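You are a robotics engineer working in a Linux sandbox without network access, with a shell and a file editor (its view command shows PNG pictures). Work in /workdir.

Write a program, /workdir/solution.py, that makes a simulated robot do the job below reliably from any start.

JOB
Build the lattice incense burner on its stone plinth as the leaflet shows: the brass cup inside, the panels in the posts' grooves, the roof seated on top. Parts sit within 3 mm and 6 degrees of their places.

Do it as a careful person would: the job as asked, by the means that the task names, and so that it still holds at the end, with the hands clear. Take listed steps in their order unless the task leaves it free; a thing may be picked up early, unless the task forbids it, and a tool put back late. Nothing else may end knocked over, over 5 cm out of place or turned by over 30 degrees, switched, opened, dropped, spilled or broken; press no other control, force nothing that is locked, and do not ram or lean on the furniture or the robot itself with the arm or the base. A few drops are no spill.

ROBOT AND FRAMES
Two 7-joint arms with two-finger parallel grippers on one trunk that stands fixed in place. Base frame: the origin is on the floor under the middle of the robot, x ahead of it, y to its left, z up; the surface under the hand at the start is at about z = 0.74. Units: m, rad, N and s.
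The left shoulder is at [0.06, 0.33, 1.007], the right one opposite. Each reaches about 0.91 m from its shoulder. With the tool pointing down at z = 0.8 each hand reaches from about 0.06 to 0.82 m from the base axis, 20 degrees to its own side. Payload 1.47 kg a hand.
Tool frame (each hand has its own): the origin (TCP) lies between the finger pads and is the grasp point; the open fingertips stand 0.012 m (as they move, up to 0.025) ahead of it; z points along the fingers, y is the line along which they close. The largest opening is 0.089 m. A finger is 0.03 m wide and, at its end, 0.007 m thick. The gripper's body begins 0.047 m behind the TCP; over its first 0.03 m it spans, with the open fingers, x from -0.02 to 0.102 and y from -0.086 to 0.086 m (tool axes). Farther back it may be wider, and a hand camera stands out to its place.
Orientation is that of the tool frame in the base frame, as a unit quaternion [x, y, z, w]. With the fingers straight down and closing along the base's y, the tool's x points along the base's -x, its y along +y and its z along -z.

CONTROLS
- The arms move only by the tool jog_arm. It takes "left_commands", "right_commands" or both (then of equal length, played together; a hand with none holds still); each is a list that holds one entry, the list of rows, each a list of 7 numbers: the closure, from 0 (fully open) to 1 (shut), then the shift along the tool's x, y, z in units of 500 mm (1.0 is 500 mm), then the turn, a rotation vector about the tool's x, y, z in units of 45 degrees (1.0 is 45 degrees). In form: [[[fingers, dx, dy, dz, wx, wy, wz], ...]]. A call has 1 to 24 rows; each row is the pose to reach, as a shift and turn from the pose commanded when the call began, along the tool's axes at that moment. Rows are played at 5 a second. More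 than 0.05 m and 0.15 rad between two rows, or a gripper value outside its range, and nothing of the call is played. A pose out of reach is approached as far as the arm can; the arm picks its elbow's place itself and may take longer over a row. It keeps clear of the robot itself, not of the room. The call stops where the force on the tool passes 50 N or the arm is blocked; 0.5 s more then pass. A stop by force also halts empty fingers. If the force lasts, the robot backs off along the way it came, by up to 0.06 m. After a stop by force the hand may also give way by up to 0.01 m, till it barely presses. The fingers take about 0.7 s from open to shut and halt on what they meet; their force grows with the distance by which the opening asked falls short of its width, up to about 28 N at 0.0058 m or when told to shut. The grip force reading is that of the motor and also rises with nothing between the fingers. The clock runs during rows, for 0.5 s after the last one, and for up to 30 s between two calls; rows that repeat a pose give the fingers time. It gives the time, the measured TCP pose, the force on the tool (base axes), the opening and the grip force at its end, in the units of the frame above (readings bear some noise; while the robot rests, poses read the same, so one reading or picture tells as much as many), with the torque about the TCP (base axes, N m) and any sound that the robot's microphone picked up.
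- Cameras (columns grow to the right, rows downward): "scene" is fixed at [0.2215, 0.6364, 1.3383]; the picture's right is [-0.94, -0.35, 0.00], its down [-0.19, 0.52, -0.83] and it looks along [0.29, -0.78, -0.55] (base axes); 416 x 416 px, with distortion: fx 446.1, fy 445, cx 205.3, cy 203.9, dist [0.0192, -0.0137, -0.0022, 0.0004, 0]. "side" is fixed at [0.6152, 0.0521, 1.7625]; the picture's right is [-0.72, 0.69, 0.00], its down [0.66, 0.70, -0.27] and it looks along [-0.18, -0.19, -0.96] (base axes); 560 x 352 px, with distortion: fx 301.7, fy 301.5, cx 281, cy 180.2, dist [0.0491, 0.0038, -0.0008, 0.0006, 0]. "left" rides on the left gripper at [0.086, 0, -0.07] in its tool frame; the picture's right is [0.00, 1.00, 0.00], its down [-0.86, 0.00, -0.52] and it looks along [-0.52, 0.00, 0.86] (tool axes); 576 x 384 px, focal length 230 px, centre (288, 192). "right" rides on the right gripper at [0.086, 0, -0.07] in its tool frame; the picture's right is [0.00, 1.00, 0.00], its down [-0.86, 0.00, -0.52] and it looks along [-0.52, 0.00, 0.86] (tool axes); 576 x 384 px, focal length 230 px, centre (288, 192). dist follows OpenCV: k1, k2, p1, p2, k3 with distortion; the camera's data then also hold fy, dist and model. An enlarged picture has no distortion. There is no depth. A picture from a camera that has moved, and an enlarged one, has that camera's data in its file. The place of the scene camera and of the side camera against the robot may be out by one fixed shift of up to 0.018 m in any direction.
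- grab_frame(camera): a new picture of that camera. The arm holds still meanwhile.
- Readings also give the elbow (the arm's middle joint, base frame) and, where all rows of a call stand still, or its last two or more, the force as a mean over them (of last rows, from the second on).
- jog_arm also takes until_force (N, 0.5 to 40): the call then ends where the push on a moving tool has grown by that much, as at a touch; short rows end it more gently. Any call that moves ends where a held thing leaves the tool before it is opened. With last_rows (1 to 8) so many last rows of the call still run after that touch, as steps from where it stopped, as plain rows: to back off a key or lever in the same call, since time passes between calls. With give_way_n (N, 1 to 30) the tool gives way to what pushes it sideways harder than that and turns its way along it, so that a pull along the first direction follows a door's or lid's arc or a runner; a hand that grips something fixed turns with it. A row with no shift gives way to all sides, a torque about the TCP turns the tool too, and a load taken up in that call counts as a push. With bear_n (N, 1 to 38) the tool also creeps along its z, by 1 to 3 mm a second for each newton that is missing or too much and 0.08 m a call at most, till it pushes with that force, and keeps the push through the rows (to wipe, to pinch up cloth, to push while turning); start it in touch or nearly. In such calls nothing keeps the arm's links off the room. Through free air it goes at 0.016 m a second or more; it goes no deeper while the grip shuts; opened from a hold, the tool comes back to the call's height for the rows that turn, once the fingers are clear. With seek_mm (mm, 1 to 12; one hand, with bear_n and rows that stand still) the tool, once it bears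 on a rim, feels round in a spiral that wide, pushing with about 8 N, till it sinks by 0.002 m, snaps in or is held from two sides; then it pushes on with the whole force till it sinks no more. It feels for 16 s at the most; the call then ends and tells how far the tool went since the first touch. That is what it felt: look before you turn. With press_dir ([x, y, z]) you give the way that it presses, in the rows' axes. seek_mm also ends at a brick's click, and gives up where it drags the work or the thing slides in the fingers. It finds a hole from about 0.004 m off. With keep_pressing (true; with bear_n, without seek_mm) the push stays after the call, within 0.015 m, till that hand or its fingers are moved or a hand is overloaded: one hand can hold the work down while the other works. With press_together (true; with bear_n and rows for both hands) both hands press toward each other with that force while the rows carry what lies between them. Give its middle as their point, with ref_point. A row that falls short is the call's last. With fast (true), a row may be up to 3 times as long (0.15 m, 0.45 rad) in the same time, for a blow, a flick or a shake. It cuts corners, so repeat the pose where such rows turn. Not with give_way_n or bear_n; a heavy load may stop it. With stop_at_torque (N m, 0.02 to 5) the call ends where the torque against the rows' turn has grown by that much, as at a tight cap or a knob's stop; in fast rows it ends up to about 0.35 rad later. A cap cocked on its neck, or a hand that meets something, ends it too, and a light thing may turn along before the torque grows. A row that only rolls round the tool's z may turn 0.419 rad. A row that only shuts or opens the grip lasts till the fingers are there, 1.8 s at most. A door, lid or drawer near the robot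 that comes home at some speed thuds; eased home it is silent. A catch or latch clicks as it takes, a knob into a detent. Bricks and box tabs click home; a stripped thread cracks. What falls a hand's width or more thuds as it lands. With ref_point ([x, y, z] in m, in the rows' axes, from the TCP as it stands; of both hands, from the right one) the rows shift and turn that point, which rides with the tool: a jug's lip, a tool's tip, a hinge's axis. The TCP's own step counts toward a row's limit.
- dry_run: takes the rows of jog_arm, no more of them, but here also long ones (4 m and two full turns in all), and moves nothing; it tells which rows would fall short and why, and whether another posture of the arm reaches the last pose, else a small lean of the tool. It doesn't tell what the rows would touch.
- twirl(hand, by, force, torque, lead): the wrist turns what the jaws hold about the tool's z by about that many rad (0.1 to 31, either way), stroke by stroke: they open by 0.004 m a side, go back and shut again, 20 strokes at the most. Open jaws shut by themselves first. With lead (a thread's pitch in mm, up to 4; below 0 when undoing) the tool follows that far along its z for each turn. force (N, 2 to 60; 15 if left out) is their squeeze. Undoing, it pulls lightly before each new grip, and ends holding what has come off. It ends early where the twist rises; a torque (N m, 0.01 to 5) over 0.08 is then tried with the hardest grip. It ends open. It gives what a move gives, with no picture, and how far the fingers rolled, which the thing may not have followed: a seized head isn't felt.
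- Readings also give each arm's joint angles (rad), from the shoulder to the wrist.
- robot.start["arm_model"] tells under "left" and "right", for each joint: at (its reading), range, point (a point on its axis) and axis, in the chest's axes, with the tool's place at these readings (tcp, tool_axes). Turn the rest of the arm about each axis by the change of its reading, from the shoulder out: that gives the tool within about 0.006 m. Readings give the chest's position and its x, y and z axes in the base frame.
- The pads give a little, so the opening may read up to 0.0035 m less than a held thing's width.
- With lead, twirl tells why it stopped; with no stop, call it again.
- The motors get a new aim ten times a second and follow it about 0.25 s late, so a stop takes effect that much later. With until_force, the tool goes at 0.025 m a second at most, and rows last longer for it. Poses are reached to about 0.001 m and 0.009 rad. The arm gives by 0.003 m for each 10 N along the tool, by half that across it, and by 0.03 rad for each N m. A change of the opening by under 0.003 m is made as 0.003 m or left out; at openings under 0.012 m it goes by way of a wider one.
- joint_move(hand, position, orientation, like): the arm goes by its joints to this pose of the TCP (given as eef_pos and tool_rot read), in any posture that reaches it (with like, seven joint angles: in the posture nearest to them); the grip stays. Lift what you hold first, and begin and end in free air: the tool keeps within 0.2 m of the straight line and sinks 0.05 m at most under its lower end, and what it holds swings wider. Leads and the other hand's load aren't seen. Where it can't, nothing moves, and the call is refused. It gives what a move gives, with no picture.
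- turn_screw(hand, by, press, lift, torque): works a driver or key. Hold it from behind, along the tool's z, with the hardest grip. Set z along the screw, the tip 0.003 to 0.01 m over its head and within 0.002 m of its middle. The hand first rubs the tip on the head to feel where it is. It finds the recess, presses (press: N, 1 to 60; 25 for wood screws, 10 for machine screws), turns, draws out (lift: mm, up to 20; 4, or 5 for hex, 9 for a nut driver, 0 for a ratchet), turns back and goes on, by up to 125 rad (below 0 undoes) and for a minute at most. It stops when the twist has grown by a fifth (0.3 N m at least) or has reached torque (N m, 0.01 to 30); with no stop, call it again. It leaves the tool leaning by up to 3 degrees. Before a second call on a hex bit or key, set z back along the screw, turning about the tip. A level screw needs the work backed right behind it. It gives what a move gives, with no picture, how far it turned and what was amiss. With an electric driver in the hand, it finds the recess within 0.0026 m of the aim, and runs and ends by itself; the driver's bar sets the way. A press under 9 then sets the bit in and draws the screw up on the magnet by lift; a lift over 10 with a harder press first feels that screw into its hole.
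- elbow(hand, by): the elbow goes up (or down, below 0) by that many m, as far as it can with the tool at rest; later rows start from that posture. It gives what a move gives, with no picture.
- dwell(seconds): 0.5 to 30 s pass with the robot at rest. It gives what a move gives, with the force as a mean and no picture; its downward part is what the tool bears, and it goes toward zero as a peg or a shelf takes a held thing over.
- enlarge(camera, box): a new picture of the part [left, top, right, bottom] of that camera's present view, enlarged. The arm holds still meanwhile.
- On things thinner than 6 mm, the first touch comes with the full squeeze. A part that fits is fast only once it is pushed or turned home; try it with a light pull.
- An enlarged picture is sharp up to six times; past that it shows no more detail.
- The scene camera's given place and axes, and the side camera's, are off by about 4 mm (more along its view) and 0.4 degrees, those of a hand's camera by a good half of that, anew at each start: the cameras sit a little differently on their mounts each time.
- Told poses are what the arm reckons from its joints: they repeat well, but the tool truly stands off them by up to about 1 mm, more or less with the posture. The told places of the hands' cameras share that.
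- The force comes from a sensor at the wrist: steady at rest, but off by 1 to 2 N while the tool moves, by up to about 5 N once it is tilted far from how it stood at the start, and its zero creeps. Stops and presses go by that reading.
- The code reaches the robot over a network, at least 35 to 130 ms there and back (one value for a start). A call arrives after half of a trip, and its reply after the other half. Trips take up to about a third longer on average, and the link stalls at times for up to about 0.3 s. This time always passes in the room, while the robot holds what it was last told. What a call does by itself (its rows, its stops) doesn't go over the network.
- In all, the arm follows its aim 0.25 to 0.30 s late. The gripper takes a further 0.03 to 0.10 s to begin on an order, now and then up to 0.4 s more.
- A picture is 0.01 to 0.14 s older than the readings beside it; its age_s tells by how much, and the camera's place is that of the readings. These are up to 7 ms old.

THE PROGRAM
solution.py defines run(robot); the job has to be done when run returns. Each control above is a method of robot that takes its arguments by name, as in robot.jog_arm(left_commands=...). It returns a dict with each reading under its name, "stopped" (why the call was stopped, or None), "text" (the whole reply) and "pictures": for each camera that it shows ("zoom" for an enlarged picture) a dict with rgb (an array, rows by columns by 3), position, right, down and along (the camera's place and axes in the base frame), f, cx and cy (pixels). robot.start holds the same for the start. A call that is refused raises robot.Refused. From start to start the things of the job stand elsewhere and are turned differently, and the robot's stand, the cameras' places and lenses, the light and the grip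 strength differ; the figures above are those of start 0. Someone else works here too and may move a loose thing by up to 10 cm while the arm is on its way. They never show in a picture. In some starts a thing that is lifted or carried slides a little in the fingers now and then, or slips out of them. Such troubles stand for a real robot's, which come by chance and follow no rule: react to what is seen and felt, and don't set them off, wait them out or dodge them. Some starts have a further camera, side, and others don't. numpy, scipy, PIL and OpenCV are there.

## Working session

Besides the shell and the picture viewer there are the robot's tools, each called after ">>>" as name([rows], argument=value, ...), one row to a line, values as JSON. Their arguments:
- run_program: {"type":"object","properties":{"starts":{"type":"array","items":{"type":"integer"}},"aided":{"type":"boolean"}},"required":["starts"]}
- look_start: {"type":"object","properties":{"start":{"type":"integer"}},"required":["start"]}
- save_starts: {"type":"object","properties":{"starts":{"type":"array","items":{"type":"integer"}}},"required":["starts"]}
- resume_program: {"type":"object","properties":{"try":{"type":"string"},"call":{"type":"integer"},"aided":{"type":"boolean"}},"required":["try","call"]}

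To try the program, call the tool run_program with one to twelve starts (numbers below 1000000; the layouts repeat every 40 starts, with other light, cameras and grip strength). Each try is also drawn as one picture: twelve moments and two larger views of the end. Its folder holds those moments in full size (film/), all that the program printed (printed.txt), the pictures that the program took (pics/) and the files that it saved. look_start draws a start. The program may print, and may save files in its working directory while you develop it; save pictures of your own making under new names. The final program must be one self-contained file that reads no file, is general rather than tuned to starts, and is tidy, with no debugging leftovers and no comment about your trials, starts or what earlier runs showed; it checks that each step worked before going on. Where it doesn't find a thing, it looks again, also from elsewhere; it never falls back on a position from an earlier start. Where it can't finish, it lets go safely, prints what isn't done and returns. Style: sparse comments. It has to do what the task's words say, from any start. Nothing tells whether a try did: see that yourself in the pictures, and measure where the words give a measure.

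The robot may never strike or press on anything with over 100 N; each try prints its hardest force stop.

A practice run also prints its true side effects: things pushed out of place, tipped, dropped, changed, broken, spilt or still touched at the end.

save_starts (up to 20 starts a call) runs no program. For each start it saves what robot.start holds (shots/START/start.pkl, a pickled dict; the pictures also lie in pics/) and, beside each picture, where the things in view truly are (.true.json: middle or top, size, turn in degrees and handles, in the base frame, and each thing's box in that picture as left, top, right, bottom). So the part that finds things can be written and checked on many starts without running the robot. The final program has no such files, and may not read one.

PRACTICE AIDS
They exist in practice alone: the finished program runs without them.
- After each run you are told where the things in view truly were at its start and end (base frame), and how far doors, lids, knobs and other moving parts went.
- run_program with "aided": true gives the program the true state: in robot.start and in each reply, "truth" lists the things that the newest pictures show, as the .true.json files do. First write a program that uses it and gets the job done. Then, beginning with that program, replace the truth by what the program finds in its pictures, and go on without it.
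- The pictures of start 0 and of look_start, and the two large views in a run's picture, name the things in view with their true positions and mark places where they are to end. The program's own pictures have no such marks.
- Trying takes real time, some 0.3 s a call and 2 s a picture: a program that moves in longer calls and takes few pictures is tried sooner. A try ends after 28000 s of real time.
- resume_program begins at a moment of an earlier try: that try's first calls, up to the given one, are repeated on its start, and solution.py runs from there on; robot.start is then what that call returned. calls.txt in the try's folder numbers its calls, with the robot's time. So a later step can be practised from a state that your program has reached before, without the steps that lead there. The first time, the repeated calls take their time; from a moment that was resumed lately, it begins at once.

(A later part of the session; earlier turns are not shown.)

```bash
cd /workdir; cat src/6_eyes.py src/7_plan.py
```

```text
# ---------------------------------------------------------------- looking

class Eyes:
    """Takes pictures with the hands' cameras and keeps the scene up to date from them."""

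    def __init__(self, scene, motion):
        self.scene, self.motion = scene, motion
        self.stations, self.at_first = [], None

    def overview(self, stations):
        views = []
        for arm, T in stations:
            if arm.misfit > 0.8:
                self.motion.travel(arm, pointing(T[:3, 3], 0, 0.8), OPEN)
                arm.calibrate()
            self.motion.travel(arm, T, OPEN)
            views.append(arm.look())
        return views

    def ring(self, points, margin):
        """Close pictures of the points from all the sides that the nearer hand can get to."""
        spot = (np.min(points, axis=0) + np.max(points, axis=0)) / 2
        arm, views = self.motion.nearest(spot), []
        for turn, tilt in ((-2.3, -0.1), (-0.8, -0.1), (0, 0.5), (0.8, -0.1), (2.3, -0.1)):
            T = arm.over(spot, 0.32, tilt, arm.bearing(spot) + turn)
            self.motion.make_room(arm, T)
            if self.scene.room(T, OPEN, self.scene.obstacles()) > 0.02 and self.motion.able(arm, [T]):
                with suppress(Trouble):
                    self.motion.travel(arm, T, OPEN)
                    views.append(arm.look(points, margin))
        return views

    def survey(self):
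        """Finds the whole kit, from more places if the first pictures do not show it."""
        scene, views = self.scene, []
        for x, ys in ((0.60, (0.44, 0.25, 0.06)), (0.46, (0.58, 0.35, 0.12))):
            stations = [(arm, pointing((x, y * arm.sign, 1.06), 0, 0.42)) for arm in self.motion.arms for y in ys]
            self.stations += stations
            views += self.overview(stations)
            plinth, match = find_standing(views, PLINTH, PI / 2, (0.55, 0), 0.42)
            if match < 0.45:
                continue
            centre = plinth[:3, 3]
            free = [self.find_free(views, kind, centre) for kind in (cup, roof)]
            racks = [find_standing(views, holder + join(shape.at(slot) for slot in slots), PI, centre, 0.48)
                     for _, holder, _, slots, shape in RACKS]
            if all(T is not None for T in free) and min(match for _, match in racks) > 0.3:
                break
        else:
            raise Trouble('the kit was not found')
        scene.plinth = Thing('plinth', PLINTH, upright(centre, wrap(yaw_of(plinth), PI / 2)))
        scene.parts = [Thing(kind.name, kind.shape, T, kind) for kind, T in zip((cup, roof), free)]
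        for (name, holder, kind, slots, _), (T, _) in zip(RACKS, racks):
            scene.holders.append(Thing(name, holder, T))
            scene.parts += [Thing(kind.name, kind.shape, T @ slot, kind, scene.holders[-1]) for slot in slots]
        scene.things = [scene.plinth, *scene.holders, *scene.parts]
        kit = scene.solids()
        scene.area = kit.hull()[:, :2].min(0), kit.hull()[:, :2].max(0)
        T = search(views, LEAFLET, pose(centre + [0.18, 0, 0]), (0.1, 0.25, 0, 0, 0, 0.2), kit, step=8 * MM)
        scene.things.append(Thing('leaflet', LEAFLET, search(views, LEAFLET, T, (0.008, 0.012, 0, 0, 0, 0.03), kit)))
        self.at_first = views, [Thing(t.name, t.shape, t.T, t.kind) for t in (scene.table, *scene.things)]

    @staticmethod
    def find_free(views, kind, centre):
        """The cup or the roof, standing on the table; the brass and the red knob tell them from other things."""
        def coloured(T):
            red, green, blue = colour(views, apply(T, circle(*((16, 22) if kind is cup else (5, 50)), 12).points))
            return min(red, green) > 1.25 * blue if kind is cup else red > 1.8 * green

        T, match = find_standing(views, kind.shape, 0.01 if kind.round else PI / 2, centre, 0.54, coloured)
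        return T if match > 0.45 else None

    def locate(self, views, part, turns=1):
        """Measures a part that is about where it was last seen, in the best of so many turns."""
        solids, frame, fits = self.scene.solids(part), pose(part.middle()), []
        turn = 0.08 * (not part.kind.round or lean_of(part.T) > 0.3)
        for T in spins(part.T, turns):
            T = search(views, part.shape, T, (6 * MM, 6 * MM, 0, 0, 0, turn), solids, frame, MM)
            fits.append(fit(views, part.shape, T, (3 * MM, 3 * MM, 0.2 * MM, 0.004, 0.004, turn), solids, frame))
        T, match = max(fits, key=lambda found: found[1] + 0.04 * (found is fits[0]))
        if match < 0.4:
            raise Trouble(f'the {part.name} is not where it was')
        part.T = T

    def study(self, holder):
        """Reads how each part stands in the holder, and the grain by which to tell its top should it fall."""
        parts = self.scene.members(holder)
        views = self.ring(join(part.placed() for part in parts).points, 0.012)
        for part in parts:
            with suppress(Trouble):
                self.locate(views, part, 4 if part.kind is post else 1)
                part.grain = grain(views, part.kind.margins, part.T, self.scene.solids())

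    # ---- the burner and what is brought to it

    def measure_plinth(self, arm):
        scene, plinth = self.scene, self.scene.plinth
        burner, solids = scene.loaded(plinth), scene.solids(plinth, *scene.members(plinth))
        for tilt, distance in ((0.5, 0.26), (0.7, 0.3), (0.35, 0.3)):
            self.motion.travel(arm, arm.over(apply(plinth.T, 2 * burner.middle()), distance, tilt), OPEN)
            views = [arm.look(scene.burner().points)]
            T = search(views, burner, plinth.T, (6 * MM, 6 * MM, 0, 0, 0, 0.04), solids)
            T, match = fit(views, burner, T, (3 * MM, 3 * MM, 3 * MM, 0, 0, 0.05), solids)
            if match > 0.45:
                scene.shift(plinth, T)
                return

    def fit_burner(self, views, span=0.0):
        scene, burner = self.scene, self.scene.loaded(self.scene.plinth)
        solids = scene.load.placed().solid() if scene.load else Shape()
        T = search(views, burner, scene.plinth.T, (span, span, span, 0, 0, 0), solids)
        T, match = fit(views, burner, T, (2 * MM, 2 * MM, 0.5 * MM + span / 2, 0, 0, 0.005), solids)
        return T if match > 0.5 else None

    def side_views(self, arm, *subjects):
        """Pictures by the other hand, with its camera's place corrected so that the burner fits them."""
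        other = self.motion.other(arm)
        if not self.motion.watching(other):
            lookout = self.motion.lookout(other)
            if not apart(lookout, arm.aim) or not other.can_follow([lookout]):
                return []
            self.motion.go(other, lookout, OPEN)
        views = [other.look(points) for points in (self.scene.burner().points, *subjects)]
        for view in views:
            view.hand += (hand(arm.opening) + HOUSING).at(arm.tool)
        T = self.fit_burner(views[:1], 3 * MM)
        if T is None:
            return []
        for view in views:
            view.camera = self.scene.plinth.T @ inv(T) @ view.camera
        return views

    def measure_load(self, views):
        """Measures the part in the fingers, in case it has slid."""
        load, tool = self.scene.load, views[0].tool
        part, frame, solids = load.part, upright(tool[:3, 3], heading_of(tool)), self.scene.solids()
        roll, spin = {cup: (0.01, 0), roof: (0.01, 0.1)}.get(part.kind, (0.02 if load.grip.short else 0.004,) * 2)
        sigmas = (2 * MM, 0.4 * MM, 2 * MM, roll, 0.03, spin)
        T, match = fit(views, part.shape, tool @ load.T, sigmas, solids, frame)
        slid = search(views, part.shape, raised(T, -0.012), (0.012, 0, 0.024, 0, 0.3, 0), solids, frame, 2 * MM)
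        slid, better = fit(views, part.shape, slid, sigmas, solids, frame)
        if better > match + 0.08:
            T, match = slid, better
        if match < 0.3 or not load.snug():
            raise Trouble(f'the {part.name} is no longer held well')
        load.T = inv(tool) @ T

    def sight(self):
        """Measures the burner and the held part against each other."""
        scene, arm, held = self.scene, self.scene.load.arm, self.scene.load.placed().points
        views = [arm.look(held), arm.look(scene.burner().points, 0.005)]
        T = self.fit_burner(views)
        if T is not None:
            scene.shift(scene.plinth, T)
        from_side = self.side_views(arm, held)
        if T is None and not from_side:
            raise Trouble('the plinth is not where it was')
        self.measure_load(views[:1] + from_side[1:])

    def sits_well(self, views, part, rise):
        """Measures a part in its seat or up to rise above it."""
        solids, seat = self.scene.solids(part), self.scene.plinth.T @ part.seat
        play, lean = {cup: (1.5 * MM, 0.02), post: (0.3 * MM, 0.015),
                      panel: (0.5 * MM, 0.015), roof: (2 * MM, 0.03)}[part.kind]
        sigmas = (play, play, 0.4 * MM, lean, lean, 0 if part.kind.round else 0.03)
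        part.T, match = fit(views, part.shape, seat, sigmas, solids)
        if rise:
            high = search(views, part.shape, raised(seat, rise / 2), (play, play, rise / 2, 0, 0, 0), solids, step=MM)
            high, better = fit(views, part.shape, high, sigmas, solids)
            if better > match + 0.08:
                part.T, match = high, better
        return match > 0.35 and self.scene.fault(part) < 0.9

    def inspect(self, arm, newest, rise):
        """Looks at the burner, twice if in doubt; a part that sits badly counts as loose again."""
        scene, plinth = self.scene, self.scene.plinth
        doubted = [newest] if newest.kind is roof else scene.members(plinth)
        for tilt in (0.5, 0.7):
            self.motion.travel(arm, arm.over(apply(plinth.T, 0.1 * UP), 0.24, tilt), OPEN)
            views = [arm.look(scene.burner().points)]
            T, _ = fit(views, PLINTH, plinth.T, (2 * MM, 2 * MM, MM, 0, 0, 0.01), scene.solids(plinth))
            scene.shift(plinth, T)
            views += self.side_views(arm)
            doubted = [part for part in doubted if not self.sits_well(views, part, rise * (part is newest))]
            if not doubted:
                return
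        for part in doubted:
            part.base = None

    # ---- what has fallen or been moved

    @cached_property
    def colours(self):
        views, (table, *things) = self.at_first
        patch = box(*np.transpose(self.scene.area) / MM, (-50, 0))
        return Colours(views, [Thing(table.name, patch, table.T), *things])

    def follow(self, views, base):
        """Finds the plinth or a holder anew, if it no longer stands where it did."""
        shape, solids = self.scene.loaded(base), self.scene.solids(base, *self.scene.members(base))
        _, stayed = fit(views, shape, base.T, (MM, MM, 0, 0, 0, 0.01), solids)
        turned = upright((0, 0, 0), yaw_of(base.T) - PI / 4)
        T, moved = find_standing(views, shape.at(turned), PI / 2, base.T[:3, 3], 0.28)
        if moved > max(0.3, stayed + 0.1):
            self.scene.shift(base, T @ turned)

    def spots(self, views, part):
        """Where the part's colour has turned up since the first look, likeliest first."""
        axes = [np.arange(low - 0.15, high + 0.15, 6 * MM) for low, high in zip(*self.scene.area)]
        grid = np.stack(np.meshgrid(*axes, np.arange(TABLE + 3 * MM, TABLE + 0.16, 6 * MM)), -1)
        now, then = (self.colours.clue(*seen, part.name)(grid.reshape(len(grid), -1, 3)).reshape(grid.shape[:3])
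                     for seen in ((views, [self.scene.table, *self.scene.known(part)]), self.at_first))
        heat = ndimage.gaussian_filter(np.maximum(now - ndimage.maximum_filter(np.maximum(then, 0), 3), 0), 1.5)
        for _ in range(3):
            spot = grid.reshape(-1, 3)[heat.argmax()]
            heat[norm(grid - spot, axis=3) < 0.07] = 0
            yield spot

    def way_up(self, views, part, T):
        """Of the poses with the same outline as T, the one in which the grain is as it was."""
        def odds(T):
            unturned = T[:3, 2] @ part.T[:3, 2]
            if part.grain is None:
                return unturned
            solids = self.scene.solids(part) + part.shape.at(T)
            return likeness(grain(views, part.kind.margins, T, solids), part.grain) + 0.1 * unturned

        return max((S for flip in part.kind.flips for S in spins(T @ flip, part.kind.turns)), key=odds)

    def examine(self, part, spot):
        """Looks closely at the spot. Returns whether the part is there."""
        views = self.ring([spot], 0.04 + norm(np.ptp(part.shape.points, axis=0)) / 2)
        if len(views) < 2:
            return False
        clue = self.colours.clue(views, [self.scene.table, *self.scene.known(part)], part.name, -0.3)
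        T, match, filled = find_pose(views, part.shape, clue, spot, self.scene.solids(part), part.T)
        if match < 0.45 or filled < max(-0.05, 0.65 - match):
            return False
        if part.kind is cup and upturned(views, T, self.scene.solids(part)):
            T = T @ pose(2 * cup.middle, (PI, 0, 0))
        part.settle(self.way_up(views, part, T) if part.kind in (post, panel) else T)
        return True

    def confirm(self, part):
        if not self.examine(part, part.middle()):
            raise Trouble(f'the {part.name} is not where it was left')

    def seek(self, part, shift):
        """Looks over the whole table, from places shifted by so much, for a part that fell or was moved."""
        for arm in self.motion.arms:
            self.motion.park(arm)
        views = self.overview([(arm, pose(shift) @ T) for arm, T in self.stations])
        for base in (self.scene.plinth, *self.scene.holders):
            self.follow(views, base)
        part.base = None
        if not any(self.examine(part, spot) for spot in [*self.spots(views, part), part.middle()]):
            raise Trouble(f'the {part.name} was not found again')
        self.measure_plinth(self.motion.nearest(self.scene.plinth.T[:3, 3]))


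# ---------------------------------------------------------------- planning

class Planner:
    """Chooses the hand, the grip and the goal for a part."""

    SHARES = (0.1, 0.2, 0.35, 0.5, 0.65, 0.8, 1)

    def __init__(self, scene, motion):
        self.scene, self.motion = scene, motion

    def plans(self, part, grips, goals, depth):
        """Ways to bring the part to one of the goals that leave the hand room, easiest first, with their costs."""
        room, around, others = self.scene.room, self.scene.obstacles(), self.scene.obstacles(part)
        queue, rooms = [], {}
        for grip, arm in itertools.product(grips, self.motion.arms):
            repeats = sum(np.abs(part.T @ grip.T - T).max() < 0.02 for T in part.past_grips)
            taking = grip.cost + repeats + arm.strain(part.T @ grip.T, part.kind.lift)
            for goal in goals if taking < np.inf else ():
                cost = taking + arm.strain(raised(goal @ grip.T, grip.short), depth - grip.short + 0.006)
                if cost < np.inf:
                    queue.append((cost, len(queue), False, Plan(arm, grip, goal)))
        heapq.heapify(queue)
        while queue:
            cost, number, checked, plan = heapq.heappop(queue)
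            _, grip, goal = plan
            if checked:
                yield cost, plan
                continue
            if id(grip) not in rooms:
                rooms[id(grip)] = min(room(part.T @ grip.T @ pose(-back * UP), grip.gape, around)
                                      for back in (0, 0.03, 0.06))
            here = rooms[id(grip)]
            there = room(raised(goal @ grip.T, grip.short), grip.gape, others) if here > 1.5 * MM else 0
            if there > MM + grip.short / 8:
                cramped = 50 * max(0, 0.01 - here) + 20 * max(0, 0.01 - there)
                heapq.heappush(queue, (cost + cramped, number, True, plan))

    def seatings(self, part, seat):
        return self.plans(part, part.kind.grips, spins(self.scene.plinth.T @ seat, part.kind.turns), part.kind.depth)

    def asides(self, part, seat, rests):
        """Plans to set the part on a free place in one of these rests, from where it can be taken further."""
        kind, verdicts = part.kind, {}
        for cost, plan in self.plans(part, kind.spare, self.scene.free_places(part, rests), 0.02):
            if id(plan.goal) not in verdicts:
                if len(verdicts) > 60:
                    return
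                there = Thing(part.name, part.shape, plan.goal, kind)
                better = [T @ rest for T in spins(pose(there.middle() * [1, 1, 0]), 12) for rest in kind.rests[0]]
                onward = self.plans(there, kind.spare, [] if rests is kind.rests[0] else better, 0.02)
                verdicts[id(plan.goal)] = any(self.seatings(there, seat)) or any(onward)
            if verdicts[id(plan.goal)]:
                yield cost, plan

    def pushes(self, part):
        """Plans to push the part into the open with the shut fingertips."""
        others = self.scene.solids(part)

        def promise(shape, shift):
            gaps = [shape.at(pose(share * shift + 3 * MM * UP) @ part.T).gap(others, 0.05) for share in self.SHARES]
            end = part.middle() + shift
            outside = norm(end[:2] - np.clip(end[:2], *self.scene.area))
            remote = 0.3 * norm(end - self.motion.nearest(end).shoulder) + outside
            been = sum(norm(end - place) < 0.04 for place in part.past_places)
            return gaps[-1] - remote - 0.05 * been if min(gaps) > 0.5 * MM else -np.inf

        # Where no way is clear, one that is nearly so will do: the part turns as it slides.
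        for shape in (part.shape, Shape(frames=part.shape.frames, halves=0.7 * part.shape.halves)):
            shifts = np.array([length * T[:3, 0] for length in (0.05, 0.09, 0.15) for T in spins(pose(), 24)])
            promises = np.array([promise(shape, shift) for shift in shifts])
            for shift in shifts[np.argsort(-promises)[:np.isfinite(promises).sum()]]:
                pokes = list(self.pokes(part, shift / norm(shift), others))
                for cost, plan in itertools.islice(self.plans(part, pokes, [pose(shift) @ part.T], 0), 6):
                    start = part.T @ plan.grip.T
                    if all(self.scene.room(pose(share * shift) @ start, 0, others) > 2 * MM for share in self.SHARES):
                        yield cost, plan

    @staticmethod
    def pokes(part, way, others):
        """Places for the shut fingertips just behind the part, as grips."""
        spans, body = 0.35 * np.diag(np.ptp(part.shape.hull(), axis=0)), part.placed()
        for contact in apply(part.T, part.kind.middle + np.r_[0 * spans[:1], spans, -spans]) - MM * UP:
            behind = contact - np.outer(np.arange(0, 0.13, 0.002), way)
            clear = np.min([body.distances(behind + z * UP) for z in (0, 0.01, 0.02, 0.03)], axis=0) > 0.006
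            tips, lever = behind[clear][:11:5], abs(np.cross(contact - part.middle(), way)[2])
            for tip in tips[others.distances(tips) > 0.008]:
                for heading, tilt in itertools.product(np.arange(12) * PI / 6, (0.1, 0.5, 0.9)):
                    T = inv(part.T) @ pointing(tip, heading, tilt) @ pose((0.0155, 0, -fingertip(0)))
                    yield Grip(T, 0, 0, 10 * norm(tip - contact) + 20 * lever, 0)

    def choose(self, parts):
        """The next of these like parts and its seat, such that all can be reached; a part once tried comes first."""
        kind, plinth = parts[0].kind, self.scene.plinth
        seats = [seat for seat in kind.seats if not any(part.seat is seat for part in self.scene.members(plinth))]
        for part, seat in itertools.product(parts, seats):
            if norm(part.middle() - apply(plinth.T @ seat, kind.middle)) < 0.015:
                return part, seat
        costs = [[next(self.seatings(part, seat), [9])[0] for part in parts] for seat in seats]
        orders = itertools.permutations(range(len(seats)), len(parts))
        order = min(orders, key=lambda order: sum(costs[s][p] ** 2 for p, s in enumerate(order)))
        part, s = max(zip(parts, order), key=lambda pair: (pair[0].tries, -pair[1]))
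        return part, seats[s]

    def first_feasible(self, part, plans, depth):
        """The first of the plans that the arm's joints allow."""
        for _, plan in itertools.islice(plans, 40):
            arm, grip, goal = plan
            source, target = part.T @ grip.T, raised(goal @ grip.T, grip.short)
            over_source, over_target = (arm.within_reach(raised(T, 1.0 - T[2, 3])) for T in (source, target))
            route = [over_source, source, over_source, over_target, raised(target, depth - grip.short + 0.006), target]
            self.motion.make_room(arm, target)
            self.motion.make_room(arm, source)
            if self.motion.able(arm, route):
                return plan
        return None
```

```bash
cd /workdir; cat src/8_job.py; cat dev/ev.py; cat dev/sum.py; cat dev/q.py
```

```text
# ---------------------------------------------------------------- the job

class Builder:
    """Brings the parts to their seats, in the leaflet's order."""

    def __init__(self, robot):
        self.scene = Scene()
        self.motion = Motion(robot, self.scene)
        self.eyes, self.planner = Eyes(self.scene, self.motion), Planner(self.scene, self.motion)

    def take(self, part, plan):
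        """Picks the part up. Returns False if it proves to face another way than was planned for."""
        arm, grip, planned = plan.arm, plan.grip, part.T
        self.motion.travel(arm, arm.within_reach(part.T @ grip.T @ pose(-0.06 * UP)), grip.gape)
        self.eyes.locate([arm.look(part.placed().points)], part, 4 if part.kind is post else 1)
        if norm(turn_of(inv(planned) @ part.T)) > 0.5:
            return False
        part.past_grips.append(part.T @ grip.T)
        ready = arm.within_reach(part.T @ grip.T @ pose(-0.055 * UP))
        arm.move(ready)
        if arm.move(part.T @ grip.T, 0.01, touch=6):
            arm.move(ready, 0.02)
            raise Trouble(f'the fingers did not get round the {part.name}')
        self.eyes.locate([arm.look(part.placed().points)], part)
        arm.move(part.T @ grip.T)
        arm.grip(0)
        load = Load(arm, part, grip)
        if not load.snug():
            arm.grip(grip.gape)
            raise Trouble(f'the {part.name} was not gripped')
        self.scene.load, part.base = load, None
        arm.move(raised(arm.aim, part.kind.lift), 0.01)
        return True

    def put(self, seat):
        """Lowers the held part into the seat by touch; where it catches, it is lifted and aimed anew."""
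        load = self.scene.load
        arm, kind, short = load.arm, load.part.kind, load.grip.short

        def tool(height, nudge=(0, 0)):
            return raised(self.scene.mouth(kind, seat) @ pose((*nudge, 0)), height) @ inv(load.T)

        def height():
            return (load.pose() - self.scene.mouth(kind, seat))[2, 3]

        def lower(to, step, force):
            if height() > to:
                arm.move(raised(arm.aim, to - height()), step, force)

        self.motion.travel(arm, arm.within_reach(tool(kind.depth + 0.028)))
        self.eyes.sight()
        for nudge in np.array([(0, 0), (0, 0), (1, 0), (-1, 0), (0, 1), (0, -1), (0, 0)]) * MM:
            arm.move(tool(kind.depth + 0.006), 0.01)
            self.eyes.sight()
            arm.move(tool(kind.depth + 0.003, nudge), 0.01)
            lower(max(kind.depth - 0.008, -0.003), 0.001, kind.touch)
            if height() < kind.depth - 0.003:
                lower(short + 0.005, 0.003, 8)
                lower(short - 0.003, 0.001, 7)
                if height() > short + 1.5 * MM:
                    lower(short - 0.002, 0.001, 14)
            self.eyes.sight()
            if height() < short + 2 * MM:
                return
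            arm.move(raised(arm.aim, kind.depth + 0.006 - height()), 0.01)
        raise Trouble(f'the {kind.name} did not go in')

    def release(self, away=UP):
        load, self.scene.load = self.scene.load, None
        load.part.T = load.pose()
        load.arm.grip(load.grip.gape)
        load.arm.move(load.arm.within_reach(pose(0.055 * away) @ load.arm.aim), 0.02)

    def set_down(self):
        """Lowers the held part until it meets something, and lets go."""
        arm, height = self.scene.load.arm, self.scene.load.placed().hull()[:, 2].min() - TABLE
        arm.move(raised(arm.aim, -height - 0.006), 0.002, touch=4)
        self.release(-arm.aim[:3, 2])

    def install(self, part, seat):
        """Seats the part. Like the next two, it returns False if there is no way to."""
        plan = self.planner.first_feasible(part, self.planner.seatings(part, seat), part.kind.depth)
        if plan and self.take(part, plan):
            self.put(inv(self.scene.plinth.T) @ plan.goal)
            self.release()
            part.seat, part.base = seat, self.scene.plinth
            self.eyes.inspect(plan.arm, part, plan.grip.short + 8 * MM)
        return bool(plan)

    def move_aside(self, part, seat):
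        """Sets the part on a free place, from where it can be gripped better."""
        for rests in part.kind.rests:
            plan = self.planner.first_feasible(part, self.planner.asides(part, seat, rests), 0.02)
            if plan and self.take(part, plan):
                above = raised(plan.goal, 0.026) @ inv(self.scene.load.T)
                self.motion.travel(plan.arm, plan.arm.within_reach(above))
                self.set_down()
                self.eyes.confirm(part)
            if plan:
                return True
        return False

    def push(self, part):
        plan = self.planner.first_feasible(part, self.planner.pushes(part), 0)
        if plan:
            arm, start = plan.arm, part.T @ plan.grip.T
            part.past_grips.append(start)
            part.past_places.append(part.middle())
            self.motion.travel(arm, arm.within_reach(start @ pose(-0.05 * UP)), 0)
            if not arm.move(start, 0.01, touch=5) or norm((arm.tool - start)[:3, 3]) < 3 * MM:
                arm.move(pose((plan.goal - part.T)[:3, 3]) @ arm.aim, 0.01, touch=8)
                part.T = arm.tool @ inv(plan.grip.T)
            arm.move(arm.within_reach(arm.aim @ pose(-0.05 * UP)), 0.02)
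            self.eyes.confirm(part)
        return bool(plan)

    def holding(self):
        """Whether a part is still there once the fingers have had time to close on nothing."""
        if self.scene.load:
            arm = self.scene.load.arm
            arm.play([arm.aim] * 4)
            if arm.opening < MM:
                self.scene.load = None
        return bool(self.scene.load)

    def let_go(self):
        """Empties the hand after trouble: what it still holds goes on a free place, else on what is below."""
        scene, load = self.scene, self.scene.load
        if self.holding():
            tools = [T @ inv(load.T) for rests in load.part.kind.rests for T in scene.free_places(load.part, rests)]
            for T in sorted(tools, key=load.arm.strain)[:40]:
                above = raised(T, 0.04)
                if load.arm.strain(T, 0.04) < np.inf and scene.room(above, load.grip.gape, scene.obstacles()) > 0.02:
                    with suppress(Trouble):
                        self.motion.travel(load.arm, above)
                    break
        if self.holding():
            self.set_down()

    def recover(self, part):
        for shift in ((0, 0, 0), (-0.08, 0.05, 0), (0.05, -0.05, 0)):
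            try:
                self.let_go()
                self.eyes.seek(part, shift)
                return
            except Trouble as trouble:
                last = trouble
        raise last

    def build(self):
        self.eyes.survey()
        for arm in self.motion.arms[::-1]:
            self.eyes.measure_plinth(arm)
        for holder in self.scene.holders:
            self.eyes.study(holder)
        stuck = []
        while loose := self.scene.loose():
            kind = min((part.kind for part in loose), key=KINDS.index)
            ready = [part for part in loose if part.kind is kind and part not in stuck and part.tries < 20]
            if not ready:
                raise Trouble(f'a {kind.name} could not be {"gripped where it lies" if stuck else "seated"}')
            part, seat = self.planner.choose(ready)
            part.tries += 1
            try:
                tried = self.install(part, seat) or self.move_aside(part, seat) or self.push(part)
                stuck = [] if tried else [*stuck, part]
            except Trouble:
                self.recover(part)


def run(robot):
    builder = Builder(robot)
    try:
        builder.build()
    except Trouble as trouble:
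        missing = ', '.join(part.name for part in builder.scene.loose()) or 'all parts'
        print(f'Not finished: {trouble}. Not in place: {missing}.')
    for arm in builder.motion.arms:
        try:
            builder.motion.park(arm)
        except Trouble as trouble:
            print(f'The {arm.side} hand could not be parked: {trouble}.')
# recovery story of runs
import sys,glob,re
for d in sorted(sum((glob.glob(f'/workdir/runs/{a}*') for a in sys.argv[1:]),[])):
    print('==',d.split('/')[-1]); last=''; odd=False
    for l in open(d+'/log.txt'):
        l=re.sub(r'\s+',' ',l).strip()
        if 'TROUBLE' in l:
            t=l.split('TROUBLE ')[1]
            if t!=last and t!='injected': print(l[:170])
            last=t; odd=True; continue
        last=''
        if re.search(r'INJECTED|POSE|WAY|PRINT|Traceback|Error|SEAT \w+ False',l) or (odd and '> take' in l) or '> drag' in l: print(l.replace('truth minus believed','t-b')[:170])
        if '> inspect' in l: odd=False
# one line per run: troubles, retries, minimal matches
import sys,glob,re
for d in sorted(sum((glob.glob(f'/workdir/runs/{a}*') for a in sys.argv[1:]),[])):
    L=open(d+'/log.txt').read().split('\n'); ev=[]; cur=''; n=0; last=''
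    for l in L:
        m=re.search(r'> take (\w)\w+ (\w+)',l)
        if m: cur=m[2]
        if '> put' in l: n=0
        if '> sight' in l:
            n+=1
            if n>3 and n%2==0: ev.append(f'retry-{cur}@{l[:4].strip()}')
        if 'TROUBLE' in l:
            t=l.split('TROUBLE ')[1]
            if t!=last: ev.append(f'[{cur}@{l[:4].strip()}: '+re.sub(r'the |stopped in row.*?\): |; the comm.*|; comm.*','',t)[:50]+']')
            last=t
        elif '>' in l: last=''
        if 'Traceback' in l: ev.append('CRASH')
    ends=[l for l in L if ' end ' in l]; f=[float(x) for l in ends for x in re.findall(r'fault ([\d.]+)',l)]
    print(d.split('/')[-1],'placed',len(f),'worst %.2f'%max(f,default=0),L[-2].split()[0],'calls',' '.join(L[-2].split()[1:]),' '.join(ev))
import glob,re,collections,sys,numpy as np
R=collections.defaultdict(list)
for f in sorted(sum((glob.glob(f'/workdir/runs/{a}*/log.txt') for a in sys.argv[1:]),[])):
    d=f.split('/')[-2]
    for l in open(f):
        m=re.search(r'fit (\w+) (\S+) pic (\[.*?\]) q (\S+)',l)
        if m: R[m[1],m[2],m[3].count(',')+1].append((float(m[4]),d.replace('_start',':')+'@'+l[:4].strip()))
for k,v in sorted(R.items()):
    q=np.array([a[0] for a in v]); print(*k,len(q),np.percentile(q,[0,1,5,25,50]).round(2),*[a[1] for a in sorted(v)[:2]])
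```

```bash
cd /workdir; awk 'length>120{print FILENAME":"FNR": "$0}' src/*.py
```

```text
src/1_geometry.py:22: CUBE = np.array([np.roll((s, a, b), k) for k in range(3) for a in (-1, 1) for b in (-1, 1) for s in np.linspace(-1, 1, 9)])
src/1_geometry.py:142:     return Shape(np.c_[radius * np.cos(a), radius * np.sin(a), np.full(count, z)] * MM, np.c_[-np.sin(a), np.cos(a), 0 * a])
src/1_geometry.py:206:     links = ((15.5, w, w + 6.5, tip - 41, tip), (9, w, w + 13, tip - 45, tip - 6), (15, min(w + 2, 14), w + 20, -50, tip - 36),
src/1_geometry.py:212: HOUSING = (box((-39, 39), (-55, 55), (-205, -85)) + box((-56, -30), (-17, 17), (-119, -80)) + box((28, 85), (-8, 8), (-128, -84))
src/2_vision.py:79:         parts.append((view, points[::stride], tangents[::stride], scale, np.dstack([field.real, field.imag]), len(points)))
src/2_vision.py:128:             uv, normal, weight = view.edges(apply(now, points), tangents @ now[:3, :3].T, max(1.5, round(reach / pixel)))
src/2_vision.py:191:     seen = [sample(view.image, view.project(points[view.sees(points)])[None])[0] for view in views if view.sees(points).any()]
src/2_vision.py:217:         tone = (np.log(sample(view.image, uv.reshape(1, -1, 2))[0] + 8) @ [0.6, -0.5, -0.5]).reshape(margins.shape[:3]).mean(1)
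src/2_vision.py:241:         self.palettes = {name: ndimage.gaussian_filter(count / (count.sum() + 1), 1.8) for name, count in counts.items()}
src/2_vision.py:297:     inside = apply(shape.frames, random.uniform(-1, 1, (60 // len(shape.frames), 3)) * shape.halves[:, None]).reshape(-1, 3)
src/2_vision.py:315:         anyhow = pose(spot + random.normal(0, 0.02, (4000, 3)), Rotation.random(4000, attempt).as_rotvec()) @ pose(-middle)
src/3_arm.py:62:         return 0.04 * twist ** 2 + 4 * max(0, stretch - 0.6, 0.36 - stretch) + (stretch + abs(tilt - 0.1) + tilt ** 2 + slope ** 2) / 2
src/3_arm.py:86:         poses = [upright((0, 0, 0), first + s * (last - first)) @ pose(turn=s * lean) @ a for s in np.arange(1, count + 1) / count]
src/3_arm.py:111:             self.read(self.call('joint_move', hand=self.side, position=self.rest[:3, 3].tolist(), orientation=turn.tolist(), like=self.POSTURE))
src/3_arm.py:158:             picture = self.call('enlarge', camera=self.side, box=[*corner.tolist(), *(corner + size).tolist()])['pictures']['zoom']
src/3_arm.py:186:                 return [((pixels(view, points, x) - uv) * normal).sum(1) + x[6] * side for view, points, uv, normal, side, _ in found]
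src/4_parts.py:66:     grips(2, 5, 16, [(s * t, -s * 18, z) for s in (-1, 1) for t in np.arange(0.5, 1.6, 0.15) for z in (44, 52, 60, 68)], 3)
```

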